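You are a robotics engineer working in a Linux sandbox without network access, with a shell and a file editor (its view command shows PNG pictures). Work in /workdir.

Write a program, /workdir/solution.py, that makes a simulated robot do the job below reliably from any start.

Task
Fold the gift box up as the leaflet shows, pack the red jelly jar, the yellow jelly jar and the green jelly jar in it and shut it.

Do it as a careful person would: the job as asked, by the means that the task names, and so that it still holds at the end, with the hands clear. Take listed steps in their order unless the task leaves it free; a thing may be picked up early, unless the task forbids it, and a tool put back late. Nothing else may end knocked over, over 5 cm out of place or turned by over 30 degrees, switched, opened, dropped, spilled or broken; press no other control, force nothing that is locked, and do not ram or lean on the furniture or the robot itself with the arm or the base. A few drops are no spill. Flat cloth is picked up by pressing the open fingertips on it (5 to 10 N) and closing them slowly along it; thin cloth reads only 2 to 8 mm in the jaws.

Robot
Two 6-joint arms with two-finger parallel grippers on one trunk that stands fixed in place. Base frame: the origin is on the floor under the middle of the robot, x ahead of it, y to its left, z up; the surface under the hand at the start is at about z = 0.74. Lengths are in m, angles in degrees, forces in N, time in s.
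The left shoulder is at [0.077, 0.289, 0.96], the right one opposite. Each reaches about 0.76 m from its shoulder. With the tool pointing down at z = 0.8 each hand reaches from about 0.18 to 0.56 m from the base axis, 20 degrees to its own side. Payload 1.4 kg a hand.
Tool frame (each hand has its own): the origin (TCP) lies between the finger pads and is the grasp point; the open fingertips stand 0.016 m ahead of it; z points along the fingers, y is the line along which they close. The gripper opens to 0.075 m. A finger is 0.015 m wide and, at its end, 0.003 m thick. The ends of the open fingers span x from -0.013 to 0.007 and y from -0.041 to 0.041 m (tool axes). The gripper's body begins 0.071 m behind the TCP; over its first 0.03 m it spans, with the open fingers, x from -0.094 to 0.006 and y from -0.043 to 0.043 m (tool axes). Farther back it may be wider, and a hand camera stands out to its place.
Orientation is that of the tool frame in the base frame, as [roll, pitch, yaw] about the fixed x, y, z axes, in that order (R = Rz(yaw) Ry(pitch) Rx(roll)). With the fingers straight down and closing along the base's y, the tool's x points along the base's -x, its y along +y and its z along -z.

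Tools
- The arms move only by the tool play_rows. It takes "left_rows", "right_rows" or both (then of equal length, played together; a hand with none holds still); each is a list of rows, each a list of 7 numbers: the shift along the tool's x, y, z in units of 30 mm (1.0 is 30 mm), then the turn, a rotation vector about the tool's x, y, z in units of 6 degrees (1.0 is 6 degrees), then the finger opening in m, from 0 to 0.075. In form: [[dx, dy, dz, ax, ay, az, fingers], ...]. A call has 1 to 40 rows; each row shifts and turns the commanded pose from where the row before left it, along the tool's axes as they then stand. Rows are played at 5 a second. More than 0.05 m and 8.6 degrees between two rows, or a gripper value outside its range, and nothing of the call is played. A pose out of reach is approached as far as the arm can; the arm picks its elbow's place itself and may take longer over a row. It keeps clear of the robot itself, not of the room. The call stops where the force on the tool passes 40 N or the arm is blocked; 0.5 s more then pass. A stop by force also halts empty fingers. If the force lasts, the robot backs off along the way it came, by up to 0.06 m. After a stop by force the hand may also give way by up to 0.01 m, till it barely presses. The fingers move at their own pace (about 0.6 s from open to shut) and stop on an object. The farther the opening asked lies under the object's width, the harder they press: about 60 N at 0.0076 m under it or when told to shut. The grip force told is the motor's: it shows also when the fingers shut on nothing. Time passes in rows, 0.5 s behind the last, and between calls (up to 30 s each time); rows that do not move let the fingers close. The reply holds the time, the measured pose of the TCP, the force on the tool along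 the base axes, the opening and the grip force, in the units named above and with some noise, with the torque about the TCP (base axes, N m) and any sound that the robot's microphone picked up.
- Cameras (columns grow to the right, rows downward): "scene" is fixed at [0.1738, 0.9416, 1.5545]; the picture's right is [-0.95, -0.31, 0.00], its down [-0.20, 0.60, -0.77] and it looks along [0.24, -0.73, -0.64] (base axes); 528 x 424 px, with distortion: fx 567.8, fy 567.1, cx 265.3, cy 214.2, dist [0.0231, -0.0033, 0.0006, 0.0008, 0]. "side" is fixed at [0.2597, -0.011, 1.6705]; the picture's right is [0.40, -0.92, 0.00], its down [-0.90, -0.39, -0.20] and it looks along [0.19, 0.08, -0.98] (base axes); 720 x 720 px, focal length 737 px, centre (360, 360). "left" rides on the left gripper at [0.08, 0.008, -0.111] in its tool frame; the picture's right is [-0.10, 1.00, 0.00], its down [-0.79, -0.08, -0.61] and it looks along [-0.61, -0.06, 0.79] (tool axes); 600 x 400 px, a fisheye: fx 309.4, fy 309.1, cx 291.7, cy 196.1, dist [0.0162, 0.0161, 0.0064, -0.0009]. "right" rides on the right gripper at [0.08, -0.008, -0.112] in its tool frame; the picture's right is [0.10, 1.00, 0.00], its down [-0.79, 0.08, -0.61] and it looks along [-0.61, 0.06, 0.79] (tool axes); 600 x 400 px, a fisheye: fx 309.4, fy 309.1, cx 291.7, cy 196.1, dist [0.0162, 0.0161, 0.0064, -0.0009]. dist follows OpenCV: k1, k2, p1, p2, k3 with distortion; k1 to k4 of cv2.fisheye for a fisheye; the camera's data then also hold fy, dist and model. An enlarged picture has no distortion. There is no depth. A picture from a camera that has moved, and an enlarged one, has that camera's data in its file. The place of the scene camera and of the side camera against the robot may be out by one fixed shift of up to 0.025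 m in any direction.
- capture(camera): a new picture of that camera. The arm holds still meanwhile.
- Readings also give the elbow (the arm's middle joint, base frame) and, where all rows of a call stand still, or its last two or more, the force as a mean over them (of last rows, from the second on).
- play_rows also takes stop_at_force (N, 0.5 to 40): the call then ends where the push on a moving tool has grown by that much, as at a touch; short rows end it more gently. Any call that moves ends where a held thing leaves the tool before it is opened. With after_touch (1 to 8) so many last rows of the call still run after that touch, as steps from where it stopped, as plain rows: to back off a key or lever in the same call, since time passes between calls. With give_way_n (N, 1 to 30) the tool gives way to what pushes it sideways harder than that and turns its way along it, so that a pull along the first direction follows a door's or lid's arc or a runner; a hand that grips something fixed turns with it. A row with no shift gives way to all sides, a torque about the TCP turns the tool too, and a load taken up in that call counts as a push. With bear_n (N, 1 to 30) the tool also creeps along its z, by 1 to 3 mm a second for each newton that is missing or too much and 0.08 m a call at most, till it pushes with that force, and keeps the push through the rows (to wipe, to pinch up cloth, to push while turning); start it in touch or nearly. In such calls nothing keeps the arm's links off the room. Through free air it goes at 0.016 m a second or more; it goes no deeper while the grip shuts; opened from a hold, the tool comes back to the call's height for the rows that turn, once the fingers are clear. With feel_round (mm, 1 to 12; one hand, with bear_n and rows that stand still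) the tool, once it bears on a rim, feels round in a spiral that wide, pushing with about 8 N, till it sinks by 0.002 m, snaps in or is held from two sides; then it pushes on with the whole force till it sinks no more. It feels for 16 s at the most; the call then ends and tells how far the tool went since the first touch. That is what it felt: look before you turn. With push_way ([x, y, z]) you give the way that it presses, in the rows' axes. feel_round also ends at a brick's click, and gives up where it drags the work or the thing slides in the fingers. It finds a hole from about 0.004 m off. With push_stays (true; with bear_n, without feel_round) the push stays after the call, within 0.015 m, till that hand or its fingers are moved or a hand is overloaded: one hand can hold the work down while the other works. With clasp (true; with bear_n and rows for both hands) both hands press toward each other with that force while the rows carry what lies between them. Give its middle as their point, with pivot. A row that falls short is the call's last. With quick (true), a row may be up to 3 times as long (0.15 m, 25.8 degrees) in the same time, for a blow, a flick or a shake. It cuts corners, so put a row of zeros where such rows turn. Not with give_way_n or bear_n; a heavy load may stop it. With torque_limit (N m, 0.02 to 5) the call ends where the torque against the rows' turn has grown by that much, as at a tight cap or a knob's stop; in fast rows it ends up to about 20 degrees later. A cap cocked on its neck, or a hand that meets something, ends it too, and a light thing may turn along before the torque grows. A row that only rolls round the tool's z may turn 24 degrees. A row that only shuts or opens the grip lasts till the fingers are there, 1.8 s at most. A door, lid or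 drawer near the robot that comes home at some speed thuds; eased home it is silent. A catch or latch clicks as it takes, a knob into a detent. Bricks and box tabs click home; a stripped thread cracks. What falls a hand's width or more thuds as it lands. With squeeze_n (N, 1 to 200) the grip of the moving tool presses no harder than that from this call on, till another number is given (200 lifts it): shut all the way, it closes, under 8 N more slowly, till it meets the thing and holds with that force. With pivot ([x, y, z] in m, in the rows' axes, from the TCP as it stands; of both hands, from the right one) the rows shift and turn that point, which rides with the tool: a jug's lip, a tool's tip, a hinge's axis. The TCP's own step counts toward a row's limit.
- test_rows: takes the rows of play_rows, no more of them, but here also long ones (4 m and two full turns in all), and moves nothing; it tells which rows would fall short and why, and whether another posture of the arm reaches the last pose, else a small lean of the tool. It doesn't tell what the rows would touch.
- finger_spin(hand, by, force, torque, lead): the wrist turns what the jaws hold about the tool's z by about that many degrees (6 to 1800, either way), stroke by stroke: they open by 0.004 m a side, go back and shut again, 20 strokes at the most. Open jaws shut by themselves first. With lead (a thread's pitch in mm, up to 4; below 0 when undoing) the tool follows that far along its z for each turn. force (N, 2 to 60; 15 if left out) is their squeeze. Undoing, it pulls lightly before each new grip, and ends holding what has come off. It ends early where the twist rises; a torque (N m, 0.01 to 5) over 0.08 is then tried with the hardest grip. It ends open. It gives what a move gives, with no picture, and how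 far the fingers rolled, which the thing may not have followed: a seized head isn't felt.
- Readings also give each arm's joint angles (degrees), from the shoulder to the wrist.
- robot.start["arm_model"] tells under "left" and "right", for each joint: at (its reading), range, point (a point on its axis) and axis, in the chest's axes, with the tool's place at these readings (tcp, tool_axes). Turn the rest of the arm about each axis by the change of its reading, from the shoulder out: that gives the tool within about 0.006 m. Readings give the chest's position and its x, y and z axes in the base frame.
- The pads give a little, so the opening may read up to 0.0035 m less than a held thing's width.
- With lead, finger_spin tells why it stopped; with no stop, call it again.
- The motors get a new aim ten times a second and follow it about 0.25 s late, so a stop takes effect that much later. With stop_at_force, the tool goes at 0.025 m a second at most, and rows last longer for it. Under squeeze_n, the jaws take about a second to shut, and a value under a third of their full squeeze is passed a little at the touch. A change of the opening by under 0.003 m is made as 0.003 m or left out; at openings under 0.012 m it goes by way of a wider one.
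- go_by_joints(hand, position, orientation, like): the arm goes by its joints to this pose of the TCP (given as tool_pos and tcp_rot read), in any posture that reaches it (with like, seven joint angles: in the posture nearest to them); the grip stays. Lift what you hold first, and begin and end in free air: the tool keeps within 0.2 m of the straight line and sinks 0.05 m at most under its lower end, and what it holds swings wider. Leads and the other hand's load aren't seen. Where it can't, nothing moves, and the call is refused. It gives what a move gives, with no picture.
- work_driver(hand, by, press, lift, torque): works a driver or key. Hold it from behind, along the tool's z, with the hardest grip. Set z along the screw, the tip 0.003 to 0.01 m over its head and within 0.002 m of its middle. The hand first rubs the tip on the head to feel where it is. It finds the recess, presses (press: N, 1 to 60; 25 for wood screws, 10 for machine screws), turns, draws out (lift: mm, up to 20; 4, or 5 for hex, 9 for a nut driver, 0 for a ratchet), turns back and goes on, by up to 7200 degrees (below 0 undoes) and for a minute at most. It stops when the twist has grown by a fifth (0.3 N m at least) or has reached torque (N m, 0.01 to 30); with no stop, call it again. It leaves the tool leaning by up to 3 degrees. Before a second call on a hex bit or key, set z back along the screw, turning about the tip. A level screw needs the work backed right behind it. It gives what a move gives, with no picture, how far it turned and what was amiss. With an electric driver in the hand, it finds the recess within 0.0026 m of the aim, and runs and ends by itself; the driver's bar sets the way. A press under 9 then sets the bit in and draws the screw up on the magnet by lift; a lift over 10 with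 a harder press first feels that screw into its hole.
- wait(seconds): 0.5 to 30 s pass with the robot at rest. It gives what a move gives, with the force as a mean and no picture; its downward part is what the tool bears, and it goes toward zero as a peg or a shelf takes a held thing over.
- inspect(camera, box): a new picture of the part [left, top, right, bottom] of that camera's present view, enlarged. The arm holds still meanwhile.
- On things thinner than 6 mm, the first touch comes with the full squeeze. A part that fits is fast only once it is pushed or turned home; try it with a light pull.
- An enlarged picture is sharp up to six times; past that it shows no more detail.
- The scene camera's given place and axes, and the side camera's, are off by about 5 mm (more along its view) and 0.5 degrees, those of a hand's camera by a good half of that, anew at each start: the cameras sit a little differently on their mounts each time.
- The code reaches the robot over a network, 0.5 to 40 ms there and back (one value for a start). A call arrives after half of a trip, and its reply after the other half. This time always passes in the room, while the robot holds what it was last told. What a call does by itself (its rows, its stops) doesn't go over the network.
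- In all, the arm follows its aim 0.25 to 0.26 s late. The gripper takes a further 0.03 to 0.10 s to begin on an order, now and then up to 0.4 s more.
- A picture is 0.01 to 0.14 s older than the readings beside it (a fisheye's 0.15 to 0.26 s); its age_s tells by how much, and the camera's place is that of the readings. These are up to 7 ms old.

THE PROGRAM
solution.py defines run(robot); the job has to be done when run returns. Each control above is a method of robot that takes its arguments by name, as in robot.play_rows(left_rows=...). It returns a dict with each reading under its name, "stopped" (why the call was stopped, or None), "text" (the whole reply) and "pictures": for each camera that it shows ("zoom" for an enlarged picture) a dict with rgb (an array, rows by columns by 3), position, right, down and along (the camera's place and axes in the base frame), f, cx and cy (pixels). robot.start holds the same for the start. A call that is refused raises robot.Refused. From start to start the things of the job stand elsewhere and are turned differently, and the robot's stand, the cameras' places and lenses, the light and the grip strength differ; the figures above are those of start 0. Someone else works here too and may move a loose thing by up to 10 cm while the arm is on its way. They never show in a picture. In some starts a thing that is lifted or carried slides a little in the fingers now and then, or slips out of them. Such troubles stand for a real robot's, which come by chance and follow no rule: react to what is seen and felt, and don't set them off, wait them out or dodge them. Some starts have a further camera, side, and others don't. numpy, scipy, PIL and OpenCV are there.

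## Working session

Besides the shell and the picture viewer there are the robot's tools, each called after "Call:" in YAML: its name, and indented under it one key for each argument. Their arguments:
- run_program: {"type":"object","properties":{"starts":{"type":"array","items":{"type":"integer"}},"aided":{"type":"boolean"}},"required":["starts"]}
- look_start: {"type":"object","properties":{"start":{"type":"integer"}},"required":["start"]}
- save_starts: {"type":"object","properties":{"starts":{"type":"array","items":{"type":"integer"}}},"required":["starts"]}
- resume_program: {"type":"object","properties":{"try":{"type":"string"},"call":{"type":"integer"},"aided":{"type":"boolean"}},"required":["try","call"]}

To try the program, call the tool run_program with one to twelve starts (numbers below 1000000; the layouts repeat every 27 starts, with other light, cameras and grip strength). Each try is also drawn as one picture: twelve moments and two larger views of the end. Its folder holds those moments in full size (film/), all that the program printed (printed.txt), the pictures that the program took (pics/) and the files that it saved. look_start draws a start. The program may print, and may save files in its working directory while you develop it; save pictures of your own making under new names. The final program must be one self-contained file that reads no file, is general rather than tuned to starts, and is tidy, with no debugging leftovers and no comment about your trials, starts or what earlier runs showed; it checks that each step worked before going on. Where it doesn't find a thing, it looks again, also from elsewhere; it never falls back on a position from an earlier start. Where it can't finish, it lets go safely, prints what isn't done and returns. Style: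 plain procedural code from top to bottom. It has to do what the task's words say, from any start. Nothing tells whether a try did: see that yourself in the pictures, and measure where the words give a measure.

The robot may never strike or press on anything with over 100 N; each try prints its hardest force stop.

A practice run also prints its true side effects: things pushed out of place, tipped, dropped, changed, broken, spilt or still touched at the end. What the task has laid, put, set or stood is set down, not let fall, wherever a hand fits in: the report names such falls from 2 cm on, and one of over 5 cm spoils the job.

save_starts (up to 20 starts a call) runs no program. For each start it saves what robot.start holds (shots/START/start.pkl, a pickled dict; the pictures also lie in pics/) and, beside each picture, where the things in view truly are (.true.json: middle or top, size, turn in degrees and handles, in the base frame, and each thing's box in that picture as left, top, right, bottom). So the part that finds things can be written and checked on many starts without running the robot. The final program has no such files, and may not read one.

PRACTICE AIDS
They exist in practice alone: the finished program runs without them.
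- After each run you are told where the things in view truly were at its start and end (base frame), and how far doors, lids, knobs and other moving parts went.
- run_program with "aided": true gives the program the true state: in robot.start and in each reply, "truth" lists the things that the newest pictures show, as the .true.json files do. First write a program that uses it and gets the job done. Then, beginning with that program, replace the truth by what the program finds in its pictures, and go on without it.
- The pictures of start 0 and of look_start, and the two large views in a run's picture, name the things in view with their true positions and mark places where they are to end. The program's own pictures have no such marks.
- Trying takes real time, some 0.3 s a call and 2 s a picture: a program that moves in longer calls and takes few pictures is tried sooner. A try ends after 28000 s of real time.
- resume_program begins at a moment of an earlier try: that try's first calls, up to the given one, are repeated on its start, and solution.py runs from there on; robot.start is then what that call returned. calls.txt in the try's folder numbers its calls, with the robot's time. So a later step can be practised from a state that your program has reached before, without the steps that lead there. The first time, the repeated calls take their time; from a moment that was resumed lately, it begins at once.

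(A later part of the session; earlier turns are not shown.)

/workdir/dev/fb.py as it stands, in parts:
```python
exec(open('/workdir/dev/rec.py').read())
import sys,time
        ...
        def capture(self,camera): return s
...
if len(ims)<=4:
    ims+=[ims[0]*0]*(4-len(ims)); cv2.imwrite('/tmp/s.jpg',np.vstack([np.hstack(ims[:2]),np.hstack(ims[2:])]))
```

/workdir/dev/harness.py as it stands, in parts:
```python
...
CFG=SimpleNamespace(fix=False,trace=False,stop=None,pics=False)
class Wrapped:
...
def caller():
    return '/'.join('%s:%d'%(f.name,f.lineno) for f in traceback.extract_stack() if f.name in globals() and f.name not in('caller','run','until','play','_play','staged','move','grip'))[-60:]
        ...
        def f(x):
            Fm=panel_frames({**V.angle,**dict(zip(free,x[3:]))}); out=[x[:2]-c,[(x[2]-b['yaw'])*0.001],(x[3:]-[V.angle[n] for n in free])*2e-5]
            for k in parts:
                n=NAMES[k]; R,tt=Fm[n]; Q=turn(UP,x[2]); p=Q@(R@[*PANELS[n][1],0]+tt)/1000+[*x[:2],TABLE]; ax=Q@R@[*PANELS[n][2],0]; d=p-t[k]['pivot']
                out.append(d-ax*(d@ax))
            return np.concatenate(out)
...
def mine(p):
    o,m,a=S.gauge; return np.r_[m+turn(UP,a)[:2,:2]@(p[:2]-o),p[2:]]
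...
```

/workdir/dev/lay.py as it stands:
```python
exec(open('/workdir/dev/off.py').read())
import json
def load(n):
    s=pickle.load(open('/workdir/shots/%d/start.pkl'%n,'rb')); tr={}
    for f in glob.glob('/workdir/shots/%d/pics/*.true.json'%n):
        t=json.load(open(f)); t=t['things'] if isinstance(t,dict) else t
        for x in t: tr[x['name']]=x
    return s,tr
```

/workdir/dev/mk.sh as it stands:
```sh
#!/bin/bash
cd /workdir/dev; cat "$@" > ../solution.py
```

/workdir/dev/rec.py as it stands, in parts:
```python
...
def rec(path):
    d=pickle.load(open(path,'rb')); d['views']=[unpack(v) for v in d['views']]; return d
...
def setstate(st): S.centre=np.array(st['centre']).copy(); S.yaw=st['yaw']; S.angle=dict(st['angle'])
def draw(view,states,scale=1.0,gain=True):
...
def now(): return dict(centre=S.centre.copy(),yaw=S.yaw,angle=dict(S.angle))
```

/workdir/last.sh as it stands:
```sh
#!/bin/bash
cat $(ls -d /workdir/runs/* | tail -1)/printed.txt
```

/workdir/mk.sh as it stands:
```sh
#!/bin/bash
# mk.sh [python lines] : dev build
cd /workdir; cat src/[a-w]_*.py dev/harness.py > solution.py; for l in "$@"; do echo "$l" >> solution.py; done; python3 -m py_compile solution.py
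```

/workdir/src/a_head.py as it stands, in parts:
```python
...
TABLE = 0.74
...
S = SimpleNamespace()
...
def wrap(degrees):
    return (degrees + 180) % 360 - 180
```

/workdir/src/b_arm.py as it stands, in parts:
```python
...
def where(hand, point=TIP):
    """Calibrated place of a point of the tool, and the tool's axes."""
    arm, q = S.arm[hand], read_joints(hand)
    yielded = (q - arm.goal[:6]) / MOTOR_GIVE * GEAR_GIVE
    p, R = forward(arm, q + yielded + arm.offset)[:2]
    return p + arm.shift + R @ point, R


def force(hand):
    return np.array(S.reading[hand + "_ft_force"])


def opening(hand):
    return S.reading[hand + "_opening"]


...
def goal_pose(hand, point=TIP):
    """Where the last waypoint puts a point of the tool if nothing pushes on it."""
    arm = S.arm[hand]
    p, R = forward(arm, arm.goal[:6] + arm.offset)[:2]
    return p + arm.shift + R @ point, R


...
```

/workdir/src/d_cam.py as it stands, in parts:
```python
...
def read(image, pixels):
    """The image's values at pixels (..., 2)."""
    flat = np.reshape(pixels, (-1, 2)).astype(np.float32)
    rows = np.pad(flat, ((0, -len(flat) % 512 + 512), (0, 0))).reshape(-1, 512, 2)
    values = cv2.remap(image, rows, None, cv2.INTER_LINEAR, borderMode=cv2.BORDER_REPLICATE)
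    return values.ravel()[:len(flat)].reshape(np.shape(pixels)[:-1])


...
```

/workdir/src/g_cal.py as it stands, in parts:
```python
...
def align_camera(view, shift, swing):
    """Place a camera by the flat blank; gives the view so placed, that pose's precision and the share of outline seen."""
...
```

Call:
run_program:
  starts: [0]
  aided: true

```text
start 0: the program ran to its end; ended at 127 s after 94 calls; force stops 0; side effects: none; picture: runs/071_start0/film.png
truly, at the start (base frame, m): gift box middle [0.392, 0.05, 0.741], turned 23.0 degrees; red jelly jar middle [0.422, -0.114, 0.761], turned 20.0 degrees; gift box inside top [0.391, 0.054, 0.742], turned 23.0 degrees; yellow jelly jar middle [0.355, -0.191, 0.761], turned -20.0 degrees; green jelly jar middle [0.452, -0.191, 0.761], turned -27.0 degrees; gift box back wall middle [0.36, 0.124, 0.741], turned to 0.0 degrees (shut 90.0, open 0.0); gift box left back ear middle [0.26, 0.078, 0.741], turned to -0.0 degrees (shut 90.0, open 0.0); gift box left lid wing middle [0.233, 0.156, 0.741], turned to -0.0 degrees (shut 90.0, open 0.0); gift box lid middle [0.329, 0.196, 0.741], turned to -0.0 degrees (shut 90.0, open 0.0); gift box left outer wall middle [0.282, 0.003, 0.741], turned to 0.0 degrees (shut 90.0, open 0.0); gift box left wall top middle [0.253, -0.01, 0.741], turned to -0.0 degrees (shut 90.0, open 0.0); gift box left inner wall middle [0.225, -0.022, 0.741], turned to -0.0 degrees (shut 90.0, open 0.0); gift box left front ear middle [0.322, -0.066, 0.741], turned to -0.0 degrees (shut 90.0, open 0.0); gift box front wall middle [0.424, -0.023, 0.741], turned to -0.0 degrees (shut 90.0, open 0.0); gift box right back ear middle [0.463, 0.166, 0.741], turned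 to -0.0 degrees (shut 90.0, open 0.0); gift box tuck flap middle [0.299, 0.265, 0.741], turned to 0.0 degrees (shut 90.0, open 0.0)
truly, at the end (base frame, m): gift box middle [0.392, 0.05, 0.741], turned 23.0 degrees; red jelly jar middle [0.422, -0.114, 0.761], turned 20.0 degrees; gift box inside top [0.391, 0.054, 0.742], turned 23.0 degrees; yellow jelly jar middle [0.355, -0.191, 0.761], turned -20.0 degrees; green jelly jar middle [0.452, -0.191, 0.761], turned -27.0 degrees; gift box right lid wing middle [0.424, 0.238, 0.741], turned to -0.0 degrees (shut 90.0, open 0.0); gift box tuck flap middle [0.299, 0.265, 0.741], turned to 0.0 degrees (shut 90.0, open 0.0); gift box right back ear middle [0.463, 0.166, 0.741], turned to -0.0 degrees (shut 90.0, open 0.0); gift box lid middle [0.329, 0.196, 0.741], turned to -0.0 degrees (shut 90.0, open 0.0); gift box back wall middle [0.36, 0.124, 0.741], turned to 0.0 degrees (shut 90.0, open 0.0); gift box right inner wall middle [0.559, 0.122, 0.741], turned to -0.0 degrees (shut 90.0, open 0.0); cross bar middle [0.358, 0.739, 0.748], turned 0.0 degrees; gift box right wall top middle [0.531, 0.11, 0.741], turned to -0.0 degrees (shut 90.0, open 0.0); gift box right outer wall middle [0.502, 0.098, 0.741], turned to 0.0 degrees (shut 90.0, open 0.0); gift box left front ear middle [0.322, -0.066, 0.741], turned to -0.0 degrees (shut 90.0, open 0.0); gift box left lid wing middle [0.233, 0.156, 0.741], turned to -0.0 degrees (shut 90.0, open 0.0)
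truly, parts that move: gift box back wall turns from 90 (shut) to 0 (open) degrees: 0 at the start, 0 to 0 on the way, 0 at the end; gift box left back ear turns from 90 (shut) to 0 (open) degrees: -0 at the start, -0 to -0 on the way, -0 at the end; gift box left lid wing turns from 90 (shut) to 0 (open) degrees: -0 at the start, -0 to -0 on the way, -0 at the end; gift box lid turns from 90 (shut) to 0 (open) degrees: -0 at the start, -0 to -0 on the way, -0 at the end; gift box left outer wall turns from 90 (shut) to 0 (open) degrees: 0 at the start, 0 to 0 on the way, 0 at the end; gift box left wall top turns from 90 (shut) to 0 (open) degrees: -0 at the start, -0 to -0 on the way, -0 at the end; gift box left inner wall turns from 90 (shut) to 0 (open) degrees: -0 at the start, -0 to -0 on the way, -0 at the end; gift box left front ear turns from 90 (shut) to 0 (open) degrees: -0 at the start, -0 to -0 on the way, -0 at the end
left False [  0.9   1.1  -0.1   1.2  -1.8 -20. ] [23. 19. 26.] [ 6. -4.  5.] 3 10.71 [0.1  0.19 0.2  0.2 ]
left False [ 0.2  0.1  0.2 -3.9  1.7 -0.9] [ -4. -18.   1.] [ 0.  3. -5.] 14 2.66 [0.38 0.78 0.97 0.97]
left False [-13.8   5.8  -0.1  -7.2   3.8 -10.4] [-166. -144.   50.] [  2.  -1. -16.] 6 9.61 [0.12 0.15 0.21 0.21]
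NOT DONE: the flat box was not found ['run', 'get_bearings']
{'fr': 0, 'bk': 0, 'lid': 0, 'tuck': 0, 'frE+': 0, 'bkE+': 0, 'wing+': 0, 'outer+': 0, 'top+': 0, 'inner+': 0, 'frE-': 0, 'bkE-': 0, 'wing-': 0, 'outer-': 0, 'top-': 0, 'inner-': 0}
cpu 11 real 80
```

```bash
cd /workdir; cat > dev/vc.py <<'EOF'
exec(open('/workdir/dev/rec.py').read())
import sys
ims=[]
for a in sys.argv[2:]:
    d=rec(glob.glob('/workdir/runs/%s*/cal_%03d.pkl'%(sys.argv[1],int(a)))[0]); setstate(d['prior']); v=d['views'][0]
    w,_,sh=align_camera(v,*d['args'])
    a0=draw(v,[(now(),(0,0,255))]); a1=draw(w,[(now(),(0,255,0))]); im=np.where((a0!=draw(v,[])).any(2)[...,None],a0,a1); cv2.putText(im,'%s %.2f'%(a,sh),(4,20),0,0.7,(0,255,255),2); ims.append(cv2.resize(im,(465,310)))
ims+=[ims[0]*0]*(-len(ims)%3)
cv2.imwrite('/tmp/s.jpg',np.vstack([np.hstack(ims[i:i+3]) for i in range(0,len(ims),3)]))
EOF
python3 dev/vc.py 071 1 2 3 15 16 17 29 30 31
```

```text
(no output)
```

View /tmp/s.jpg

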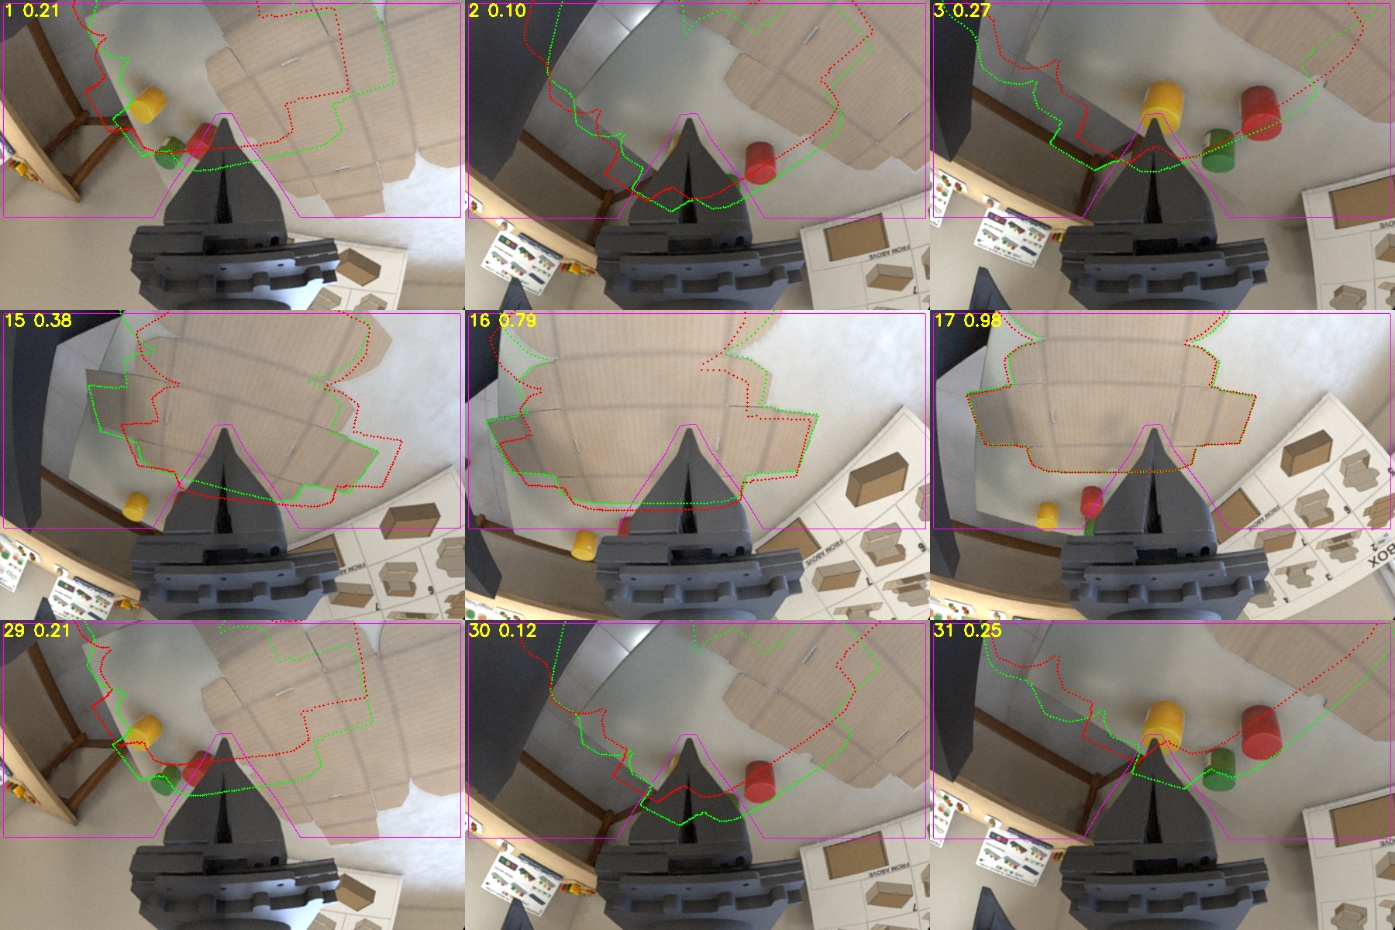

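```bash
cd /workdir; ls runs/071_start0/pics/*scene.png; python3 - <<'EOF'
import cv2,glob,numpy as np
fs=[sorted(glob.glob('/workdir/runs/%s/pics/*scene.png'%r))[i] for r,i in (('071_start0',1),('071_start0',2),('070_start3',1),('070_start13',1),('070_start13',2),('070_start12',1))]
ims=[cv2.resize(cv2.imread(f),(465,373)) for f in fs]
cv2.imwrite('/tmp/s.jpg',np.vstack([np.hstack(ims[:3]),np.hstack(ims[3:])]))
EOF
```

```text
runs/071_start0/pics/000_scene.png
runs/071_start0/pics/004_scene.png
runs/071_start0/pics/039_scene.png
runs/071_start0/pics/074_scene.png
```

View /tmp/s.jpg

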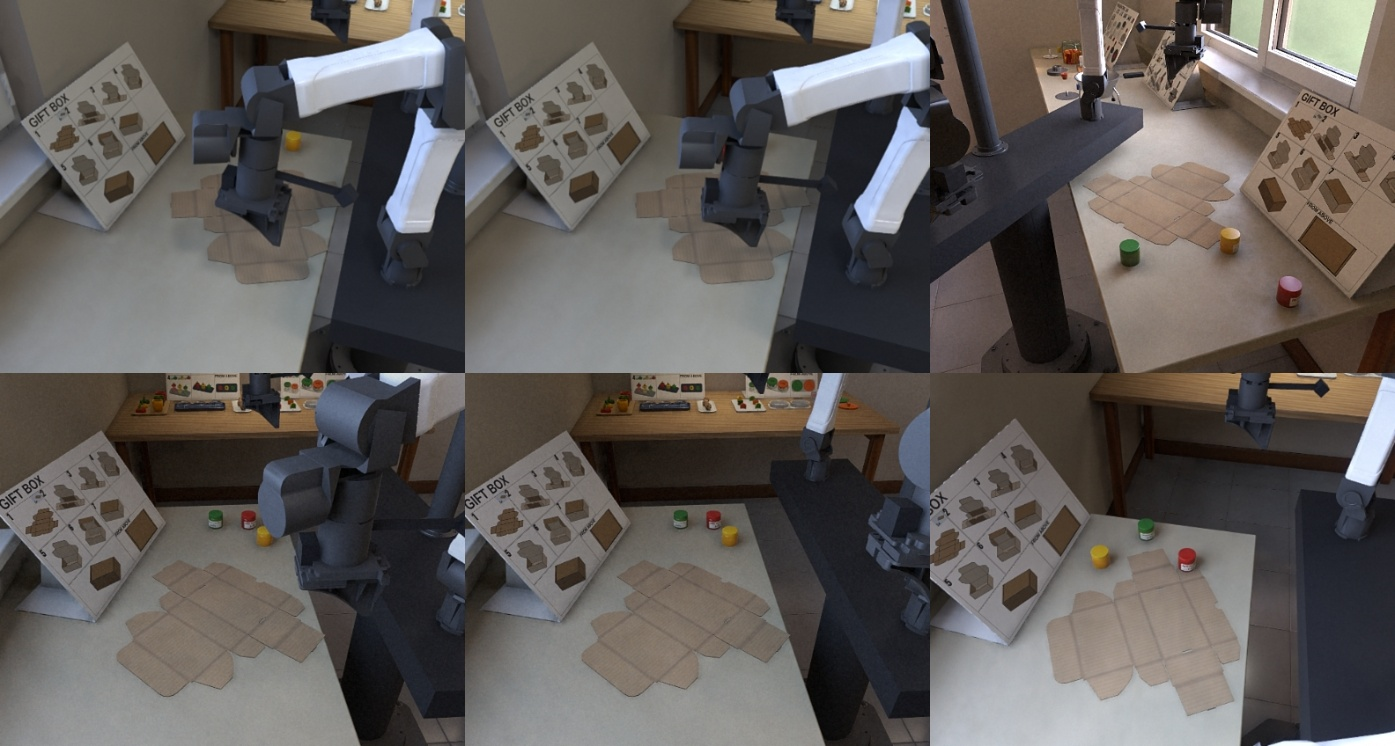

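View /workdir/runs/070_start12/film.png

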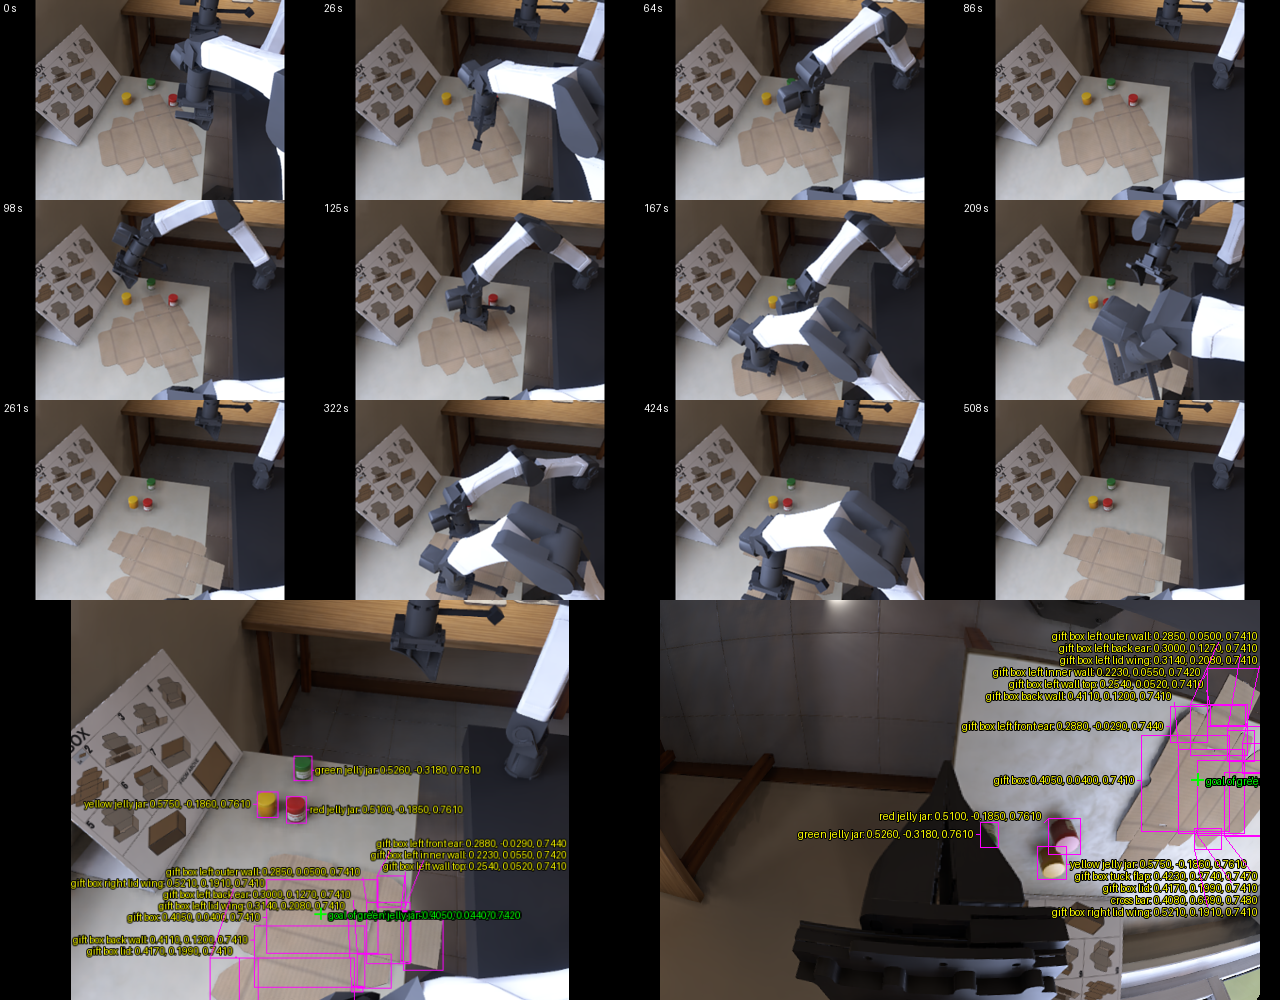

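```bash
cd /workdir; cat > dev/x2.py <<'EOF'
_play2=play
def play(paths,**k):
    _play2(paths,**k)
    c=caller()
    if 'look' in c or 'watch' in c: return
    S.robot.capture(camera='scene'); V=S.true
    print('%-22s c%s %.1f'%(c[-22:],np.round(mine(V.centre)*1000),wrap(V.yaw+S.gauge[2])),' '.join('%s %s goal%s F%s o%.0f'%(h[0],np.round((where(h)[0]-[0,0,TABLE])*1000,1),np.round((goal_pose(h)[0]-where(h)[0])*1000,1),np.round(force(h)),opening(h)*1000) for h in paths))
CFG.stop=lambda: True
EOF
./mk.sh "$(cat dev/x2.py)"
```

```text
(no output)
```

Call:
resume_program:
  try: "070_start12"
  call: 147
  aided: true

```text
start 12: the program ran to its end; ended at 229 s after 14 calls; force stops 0; side effects: none; picture: runs/072_start12/film.png
truly, at the start (base frame, m): gift box middle [0.41, -0.075, 0.741], turned -60.0 degrees; red jelly jar middle [0.407, -0.231, 0.763], turned -141.0 degrees; gift box inside top [0.414, -0.073, 0.742], turned -60.0 degrees; yellow jelly jar middle [0.61, -0.201, 0.761], turned 48.0 degrees; green jelly jar middle [0.526, -0.318, 0.761], turned -142.0 degrees; gift box left front ear middle [0.287, -0.018, 0.741], turned to -0.0 degrees (shut 90.0, open 0.0); gift box left outer wall middle [0.35, 0.029, 0.741], turned to -0.0 degrees (shut 90.0, open 0.0); gift box left wall top middle [0.335, 0.056, 0.741], turned to -0.0 degrees (shut 90.0, open 0.0); gift box left inner wall middle [0.32, 0.083, 0.741], turned to -0.0 degrees (shut 90.0, open 0.0); gift box front wall middle [0.341, -0.115, 0.741], turned to -0.0 degrees (shut 90.0, open 0.0); gift box left back ear middle [0.423, 0.06, 0.741], turned to -0.0 degrees (shut 90.0, open 0.0); gift box back wall middle [0.48, -0.035, 0.741], turned to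 0.0 degrees (shut 90.0, open 0.0); gift box right front ear middle [0.398, -0.21, 0.741], turned to -0.0 degrees (shut 90.0, open 0.0); gift box left lid wing middle [0.497, 0.095, 0.741], turned to 0.0 degrees (shut 90.0, open 0.0); gift box right outer wall middle [0.47, -0.179, 0.741], turned to 0.0 degrees (shut 90.0, open 0.0); gift box lid middle [0.548, 0.004, 0.741], turned to 0.0 degrees (shut 90.0, open 0.0)
truly, at the end (base frame, m): gift box middle [0.382, 0.038, 0.741], turned -14.0 degrees; red jelly jar middle [0.51, -0.185, 0.761], turned -154.0 degrees; gift box inside top [0.383, 0.042, 0.742], turned -14.0 degrees; yellow jelly jar middle [0.575, -0.186, 0.761], turned 51.0 degrees; green jelly jar middle [0.526, -0.318, 0.761], turned -142.0 degrees; gift box left lid wing middle [0.32, 0.219, 0.741], turned to 0.4 degrees (shut 90.0, open 0.0); gift box tuck flap middle [0.44, 0.265, 0.741], turned to 0.7 degrees (shut 90.0, open 0.0); gift box lid middle [0.421, 0.192, 0.741], turned to 0.0 degrees (shut 90.0, open 0.0); gift box left back ear middle [0.294, 0.141, 0.741], turned to 0.5 degrees (shut 90.0, open 0.0); cross bar middle [0.408, 0.639, 0.748], turned 0.0 degrees; gift box back wall middle [0.402, 0.116, 0.741], turned to -0.0 degrees (shut 90.0, open 0.0); gift box left inner wall middle [0.206, 0.083, 0.741], turned to 0.0 degrees (shut 90.0, open 0.0); gift box left wall top middle [0.235, 0.075, 0.741], turned to -0.0 degrees (shut 90.0, open 0.0); gift box left outer wall middle [0.266, 0.068, 0.741], turned to 0.0 degrees (shut 90.0, open 0.0); gift box right lid wing middle [0.522, 0.167, 0.741], turned to 0.4 degrees (shut 90.0, open 0.0)
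truly, parts that move: gift box left front ear turns from 90 (shut) to 0 (open) degrees: -0 at the start, -0 to 0.1 on the way, 0.1 at the end; gift box left outer wall turns from 90 (shut) to 0 (open) degrees: -0 at the start, -0 to 0.1 on the way, 0 at the end; gift box left wall top turns from 90 (shut) to 0 (open) degrees: -0 at the start, -0 to -0 on the way, -0 at the end; gift box left inner wall turns from 90 (shut) to 0 (open) degrees: -0 at the start, -0 to -0 on the way, 0 at the end; gift box front wall turns from 90 (shut) to 0 (open) degrees: -0 at the start, -0.1 to 0.2 on the way, 0.2 at the end; gift box left back ear turns from 90 (shut) to 0 (open) degrees: -0 at the start, -0 to 0.5 on the way, 0.5 at the end; gift box back wall turns from 90 (shut) to 0 (open) degrees: 0 at the start, -0.1 to 0 on the way, -0 at the end; gift box right front ear turns from 90 (shut) to 0 (open) degrees: -0 at the start, -0.4 to 0.1 on the way, 0.1 at the end
resumed 070_start12_147 213.5_268.6_401.9_995.9_261.9_-396.8_994.2 213.5_268.8_401.9_995.9_262.0_-396.7_994.0
#21 lay_out  | c [384.  38.] -14.0 |  | err [-1.2  0.1] -0.1  sh 0.97 
      @161 t229
```

```bash
cd /workdir; cat >> dev/harness.py <<'EOF'
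def after(name): return lambda: name in [f.name for f in traceback.extract_stack()]
EOF
sed -i "s/CFG.stop=lambda: True/CFG.stop=after('turn_blank')/" dev/x2.py; ./mk.sh "$(cat dev/x2.py)"
```

```text
(no output)
```

Call:
resume_program:
  try: "070_start12"
  call: 147
  aided: true

```text
start 12: the program ran to its end; ended at 253 s after 43 calls; force stops 0; side effects: none; picture: runs/073_start12/film.png
truly, at the start (base frame, m): gift box middle [0.41, -0.075, 0.741], turned -60.0 degrees; red jelly jar middle [0.407, -0.231, 0.763], turned -141.0 degrees; gift box inside top [0.414, -0.073, 0.742], turned -60.0 degrees; yellow jelly jar middle [0.61, -0.201, 0.761], turned 48.0 degrees; green jelly jar middle [0.526, -0.318, 0.761], turned -142.0 degrees; gift box left front ear middle [0.287, -0.018, 0.741], turned to -0.0 degrees (shut 90.0, open 0.0); gift box left outer wall middle [0.35, 0.029, 0.741], turned to -0.0 degrees (shut 90.0, open 0.0); gift box left wall top middle [0.335, 0.056, 0.741], turned to -0.0 degrees (shut 90.0, open 0.0); gift box left inner wall middle [0.32, 0.083, 0.741], turned to -0.0 degrees (shut 90.0, open 0.0); gift box front wall middle [0.341, -0.115, 0.741], turned to -0.0 degrees (shut 90.0, open 0.0); gift box left back ear middle [0.423, 0.06, 0.741], turned to -0.0 degrees (shut 90.0, open 0.0); gift box back wall middle [0.48, -0.035, 0.741], turned to 0.0 degrees (shut 90.0, open 0.0); gift box right front ear middle [0.398, -0.21, 0.741], turned to -0.0 degrees (shut 90.0, open 0.0); gift box left lid wing middle [0.497, 0.095, 0.741], turned to 0.0 degrees (shut 90.0, open 0.0); gift box right outer wall middle [0.47, -0.179, 0.741], turned to 0.0 degrees (shut 90.0, open 0.0); gift box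 lid middle [0.548, 0.004, 0.741], turned to 0.0 degrees (shut 90.0, open 0.0)
truly, at the end (base frame, m): gift box middle [0.389, 0.04, 0.741], turned -11.0 degrees; red jelly jar middle [0.51, -0.185, 0.761], turned -154.0 degrees; gift box inside top [0.39, 0.044, 0.742], turned -11.0 degrees; yellow jelly jar middle [0.575, -0.186, 0.761], turned 51.0 degrees; green jelly jar middle [0.526, -0.318, 0.761], turned -142.0 degrees; gift box left lid wing middle [0.317, 0.217, 0.741], turned to 0.4 degrees (shut 90.0, open 0.0); gift box tuck flap middle [0.434, 0.27, 0.741], turned to 0.7 degrees (shut 90.0, open 0.0); gift box lid middle [0.419, 0.196, 0.741], turned to 0.0 degrees (shut 90.0, open 0.0); gift box left back ear middle [0.295, 0.138, 0.741], turned to 0.5 degrees (shut 90.0, open 0.0); cross bar middle [0.408, 0.639, 0.748], turned 0.0 degrees; gift box back wall middle [0.404, 0.119, 0.741], turned to -0.0 degrees (shut 90.0, open 0.0); gift box left inner wall middle [0.211, 0.075, 0.741], turned to 0.0 degrees (shut 90.0, open 0.0); gift box left wall top middle [0.241, 0.069, 0.741], turned to -0.0 degrees (shut 90.0, open 0.0); gift box right lid wing middle [0.522, 0.177, 0.741], turned to 0.4 degrees (shut 90.0, open 0.0); gift box left outer wall middle [0.271, 0.063, 0.741], turned to 0.0 degrees (shut 90.0, open 0.0)
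truly, parts that move: gift box left front ear turns from 90 (shut) to 0 (open) degrees: -0 at the start, -0 to 0.1 on the way, 0.1 at the end; gift box left outer wall turns from 90 (shut) to 0 (open) degrees: -0 at the start, -0 to -0 on the way, 0 at the end; gift box left wall top turns from 90 (shut) to 0 (open) degrees: -0 at the start, -0 to -0 on the way, -0 at the end; gift box left inner wall turns from 90 (shut) to 0 (open) degrees: -0 at the start, -0 to -0 on the way, 0 at the end; gift box front wall turns from 90 (shut) to 0 (open) degrees: -0 at the start, -0 to 0.2 on the way, 0.2 at the end; gift box left back ear turns from 90 (shut) to 0 (open) degrees: -0 at the start, -0 to 0.5 on the way, 0.5 at the end; gift box back wall turns from 90 (shut) to 0 (open) degrees: 0 at the start, -0.1 to 0 on the way, -0 at the end; gift box right front ear turns from 90 (shut) to 0 (open) degrees: -0 at the start, -0 to 0.1 on the way, 0.1 at the end
resumed 070_start12_147 213.5_268.6_401.9_995.9_261.9_-396.8_994.2 213.5_268.8_401.9_995.9_262.0_-396.7_994.0
#21 lay_out  | c [384.  38.] -14.0 |  | err [-1.   0.1] -0.1  sh 0.97 
      @161 t229
995/drag:952/hover:280 c[384.  38.] -14.0 l [413.4 174.3  65.1] goal[-3.1 -0.1 -3.3] F[-1.  1.  1.] o0 r [384.6  -8.5  63.4] goal[-4.2 -4.  -1.8] F[-3. -2.  0.] o0
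995/drag:952/hover:281 c[384.  38.] -14.0 l [409.8 174.1   7. ] goal[ 0.5  0.1 -0.2] F[-0. -0.  1.] o0 r [381.6 -12.5   5.7] goal[-1.2  0.   0.9] F[-1. -1. -1.] o0
:995/drag:955/land:291 c[384.  38.] -14.0 l [409.6 173.3  -0. ] goal[ 0.7  0.9 -0.1] F[-0.  0.  1.] o0
:995/drag:955/land:291 c[384.  38.] -14.0 l [409.6 173.1  -0.6] goal[ 0.6  1.1 -2. ] F[-2.  1.  8.] o0
:995/drag:955/land:291 c[384.  38.] -14.0 r [380.8 -12.4   0.6] goal[-0.4 -0.1 -1. ] F[-0. -1.  4.] o0
:995/drag:955/land:291 c[384.  38.] -14.0 r [380.8 -12.5   0.9] goal[-0.4 -0.  -3.8] F[ 2. -0.  6.] o0
urn_blank:995/drag:960 c[392.  40.] -10.7 l [408.6 175.8  -0. ] goal[-20.4   8.1  -6.6] F[ 3. -0. 12.] o0 r [436.8  -9.5   1.8] goal[ 25.    5.5 -10.4] F[-5. -2.  5.] o0
urn_blank:995/drag:967 c[392.  40.] -10.6 l [409.2 175.6   0.2] goal[-22.4   9.1  -6.7] F[ 5. -0. 12.] o0 r [436.6  -9.7   1.7] goal[ 22.8   6.3 -10.3] F[-0.  1. 11.] o0
urn_blank:995/drag:967 c[392.  40.] -10.6 l [409.4 176.    0.5] goal[-24.6   9.8  -6.9] F[ 6. -0. 12.] o0 r [436.8  -8.6   2. ] goal[ 20.4   6.  -10.6] F[-2. -0. 10.] o0
urn_blank:995/drag:967 c[392.  40.] -10.6 l [409.7 175.7   0.4] goal[-27.1  10.7  -6.8] F[ 6. -1. 13.] o0 r [436.6  -8.1   2. ] goal[ 18.2   5.2 -10.5] F[-2.  0. 10.] o0
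urn_blank:995/drag:969 c[392.  40.] -10.6 l [409.8 174.3   6.7] goal[-0.1  1.4 -0.4] F[-0. -0. -0.] o0 r [435.8  -9.7  11.1] goal[ 0.8  1.6 -3.1] F[-0.  1. -1.] o0
urn_blank:995/drag:971 c[392.  40.] -10.6 l [408.4 176.3  71.7] goal[-0.5  0.7 -1.6] F[-0. -1. -0.] o0 r [434.8  -9.1  73.9] goal[ 1.7  1.  -1.9] F[ 0. -0. -1.] o0
#22 turn_blank  | c [392.  40.] -10.7 |  | err [-0.9  0.6] 0.0  sh 0.98 
      @190 t254
```

```bash
cd /workdir; sed -i "s/after('turn_blank')/after('crimp')/" dev/x2.py; sed -i "s/print('%-22s c%s %.1f'%(c\[-22:\],/print('%-12s fr%.0f c%s %.1f'%(c[-12:],V.angle['front'],/" dev/x2.py; ./mk.sh "$(cat dev/x2.py)" "CFG.stop=None" "S.n0=0
def raise_walls():
    for _ in range(2):
        try: crimp('left', 'front', -40, -51, -108.3)
        except Trouble as t: print(t); let_go(); break
    raise SystemExit"
```

```text
(no output)
```

Call:
resume_program:
  try: "070_start12"
  call: 293
  aided: true

```text
start 12: the program ran to its end; ended at 492 s after 42 calls; force stops 0; side effects: none; picture: runs/074_start12/film.png
truly, at the start (base frame, m): gift box middle [0.41, -0.075, 0.741], turned -60.0 degrees; red jelly jar middle [0.407, -0.231, 0.763], turned -141.0 degrees; gift box inside top [0.414, -0.073, 0.742], turned -60.0 degrees; yellow jelly jar middle [0.61, -0.201, 0.761], turned 48.0 degrees; green jelly jar middle [0.526, -0.318, 0.761], turned -142.0 degrees; gift box left front ear middle [0.287, -0.018, 0.741], turned to -0.0 degrees (shut 90.0, open 0.0); gift box left outer wall middle [0.35, 0.029, 0.741], turned to -0.0 degrees (shut 90.0, open 0.0); gift box left wall top middle [0.335, 0.056, 0.741], turned to -0.0 degrees (shut 90.0, open 0.0); gift box left inner wall middle [0.32, 0.083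, 0.741], turned to -0.0 degrees (shut 90.0, open 0.0); gift box front wall middle [0.341, -0.115, 0.741], turned to -0.0 degrees (shut 90.0, open 0.0); gift box left back ear middle [0.423, 0.06, 0.741], turned to -0.0 degrees (shut 90.0, open 0.0); gift box back wall middle [0.48, -0.035, 0.741], turned to 0.0 degrees (shut 90.0, open 0.0); gift box right front ear middle [0.398, -0.21, 0.741], turned to -0.0 degrees (shut 90.0, open 0.0); gift box left lid wing middle [0.497, 0.095, 0.741], turned to 0.0 degrees (shut 90.0, open 0.0); gift box right outer wall middle [0.47, -0.179, 0.741], turned to 0.0 degrees (shut 90.0, open 0.0); gift box lid middle [0.548, 0.004, 0.741], turned to 0.0 degrees (shut 90.0, open 0.0)
truly, at the end (base frame, m): gift box middle [0.406, 0.04, 0.741], turned -4.0 degrees; red jelly jar middle [0.51, -0.185, 0.761], turned -154.0 degrees; gift box inside top [0.406, 0.044, 0.742], turned -4.0 degrees; yellow jelly jar middle [0.575, -0.186, 0.761], turned 51.0 degrees; green jelly jar middle [0.526, -0.318, 0.761], turned -142.0 degrees; gift box tuck flap middle [0.423, 0.274, 0.747], turned to 12.5 degrees (shut 90.0, open 0.0); gift box left lid wing middle [0.314, 0.207, 0.741], turned to 0.4 degrees (shut 90.0, open 0.0); gift box lid middle [0.417, 0.199, 0.741], turned to -0.0 degrees (shut 90.0, open 0.0); cross bar middle [0.408, 0.639, 0.748], turned 0.0 degrees; gift box left back ear middle [0.301, 0.126, 0.741], turned to 0.5 degrees (shut 90.0, open 0.0); gift box back wall middle [0.412, 0.12, 0.741], turned to -0.0 degrees (shut 90.0, open 0.0); gift box right lid wing middle [0.521, 0.192, 0.741], turned to 0.4 degrees (shut 90.0, open 0.0); gift box left wall top middle [0.255, 0.051, 0.741], turned to 0.0 degrees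 (shut 90.0, open 0.0); gift box left inner wall middle [0.224, 0.054, 0.741], turned to 0.0 degrees (shut 90.0, open 0.0); gift box left outer wall middle [0.286, 0.049, 0.741], turned to 0.1 degrees (shut 90.0, open 0.0); gift box left front ear middle [0.29, -0.028, 0.75], turned to 0.0 degrees (shut 90.0, open 0.0)
truly, parts that move: gift box left front ear turns from 90 (shut) to 0 (open) degrees: -0 at the start, -0 to 0.1 on the way, 0 at the end; gift box left outer wall turns from 90 (shut) to 0 (open) degrees: -0 at the start, -0 to 0.5 on the way, 0.1 at the end; gift box left wall top turns from 90 (shut) to 0 (open) degrees: -0 at the start, -0 to 0.1 on the way, 0 at the end; gift box left inner wall turns from 90 (shut) to 0 (open) degrees: -0 at the start, -0 to -0 on the way, 0 at the end; gift box front wall turns from 90 (shut) to 0 (open) degrees: -0 at the start, -0 to 42.8 on the way, 18.2 at the end; gift box left back ear turns from 90 (shut) to 0 (open) degrees: -0 at the start, -0 to 0.5 on the way, 0.5 at the end; gift box back wall turns from 90 (shut) to 0 (open) degrees: 0 at the start, -0.1 to 0 on the way, -0 at the end; gift box right front ear turns from 90 (shut) to 0 (open) degrees: -0 at the start, -0 to 0.2 on the way, 0.2 at the end
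resumed 070_start12_293 432.8_269.9_401.9_994.9_260.3_-398.4_993.3 432.8_270.0_402.0_994.9_260.3_-398.3_993.4
21/hover:280 fr0 c[408.  44.] -4.7 l [368.9 -31.6  65.1] goal[-7.6 -1.9 -4.3] F[-3.  2.  0.] o75
21/hover:281 fr0 c[408.  44.] -4.7 l [363.1 -31.8   4.9] goal[-1.8 -1.7  0.9] F[-1.  1. -0.] o75
022/land:291 fr0 c[408.  44.] -4.7 l [362.4 -32.9   0.6] goal[-1.1 -0.6 -1.8] F[1. 0. 6.] o75
2/crimp:1024 fr0 c[408.  44.] -4.7 l [360.9 -31.4   0.4] goal[  9.1  -4.6 -20.2] F[ 1. -1. 27.] o75
2/crimp:1025 fr0 c[408.  41.] -4.4 l [362.1 -32.4   1.1] goal[  7.9  -3.5 -20.9] F[-0.  1. 27.] o67
2/crimp:1028 fr8 c[408.  40.] -4.4 l [364.8 -24.2  16.7] goal[ -4.4  24.6 -26.3] F[ 1. -1. 19.] o53
2/crimp:1031 fr8 c[408.  40.] -4.4 l [364.6 -30.9  22.7] goal[ -4.2  31.3 -32.3] F[ 1. -2. 23.] o74
2/crimp:1032 fr8 c[408.  41.] -4.4 l [363.6 -28.3  94. ] goal[-1.1  1.1 -3.7] F[ 0. -0. -0.] o75
#24 crimp fr=8 | c [408.  41.] -4.4 |  | err [-0.3  0.6] 0.1  sh 0.97 
      @314 t462
21/hover:280 fr8 c[408.  41.] -4.4 l [365.3 -40.9  61.2] goal[-3.6  3.8 -0.5] F[-2.  2. -1.] o75
21/hover:281 fr8 c[408.  41.] -4.4 l [361.8 -38.3   5.3] goal[-0.1  1.2  0.5] F[-1.  1. -0.] o75
022/land:291 fr8 c[408.  41.] -4.4 l [361.2 -38.3   0.8] goal[ 0.5  1.1 -2. ] F[ 2. -1.  8.] o75
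2/crimp:1024 fr8 c[408.  41.] -4.4 l [359.4 -37.5   1. ] goal[  9.4  -3.7 -20.9] F[ 1. -3. 26.] o75
2/crimp:1025 fr8 c[408.  37.] -4.0 l [358.4 -37.2   0.6] goal[ 10.4  -4.  -20.6] F[ 1. -1. 26.] o63
2/crimp:1028 fr43 c[408.  39.] -4.0 l [363.  -34.1  18.8] goal[ -6.7  30.5 -30.4] F[ 0. -3. 19.] o53
2/crimp:1031 fr18 c[408.  39.] -3.9 l [361.1 -39.8  23.8] goal[ -4.8  36.2 -35.4] F[-2. -3. 21.] o74
2/crimp:1032 fr18 c[408.  40.] -3.9 l [360.4 -32.9  92.5] goal[-1.4  0.7 -3.7] F[-1. -1.  0.] o75
#25 crimp fr=18 | c [408.  40.] -3.9 |  | err [-0.8  1. ] -0.1  sh 0.95 
      @335 t492
```

```bash
cd /workdir; ./last.sh | head -14
```

```text
resumed 070_start12_293 432.8_269.9_401.9_994.9_260.3_-398.4_993.3 432.8_270.0_402.0_994.9_260.3_-398.3_993.4
21/hover:280 fr0 c[408.  44.] -4.7 l [368.9 -31.6  65.1] goal[-7.6 -1.9 -4.3] F[-3.  2.  0.] o75
21/hover:281 fr0 c[408.  44.] -4.7 l [363.1 -31.8   4.9] goal[-1.8 -1.7  0.9] F[-1.  1. -0.] o75
022/land:291 fr0 c[408.  44.] -4.7 l [362.4 -32.9   0.6] goal[-1.1 -0.6 -1.8] F[1. 0. 6.] o75
2/crimp:1024 fr0 c[408.  44.] -4.7 l [360.9 -31.4   0.4] goal[  9.1  -4.6 -20.2] F[ 1. -1. 27.] o75
2/crimp:1025 fr0 c[408.  41.] -4.4 l [362.1 -32.4   1.1] goal[  7.9  -3.5 -20.9] F[-0.  1. 27.] o67
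2/crimp:1028 fr8 c[408.  40.] -4.4 l [364.8 -24.2  16.7] goal[ -4.4  24.6 -26.3] F[ 1. -1. 19.] o53
2/crimp:1031 fr8 c[408.  40.] -4.4 l [364.6 -30.9  22.7] goal[ -4.2  31.3 -32.3] F[ 1. -2. 23.] o74
2/crimp:1032 fr8 c[408.  41.] -4.4 l [363.6 -28.3  94. ] goal[-1.1  1.1 -3.7] F[ 0. -0. -0.] o75
#24 crimp fr=8 | c [408.  41.] -4.4 |  | err [-0.3  0.6] 0.1  sh 0.97 
      @314 t462
21/hover:280 fr8 c[408.  41.] -4.4 l [365.3 -40.9  61.2] goal[-3.6  3.8 -0.5] F[-2.  2. -1.] o75
21/hover:281 fr8 c[408.  41.] -4.4 l [361.8 -38.3   5.3] goal[-0.1  1.2  0.5] F[-1.  1. -0.] o75
022/land:291 fr8 c[408.  41.] -4.4 l [361.2 -38.3   0.8] goal[ 0.5  1.1 -2. ] F[ 2. -1.  8.] o75
```

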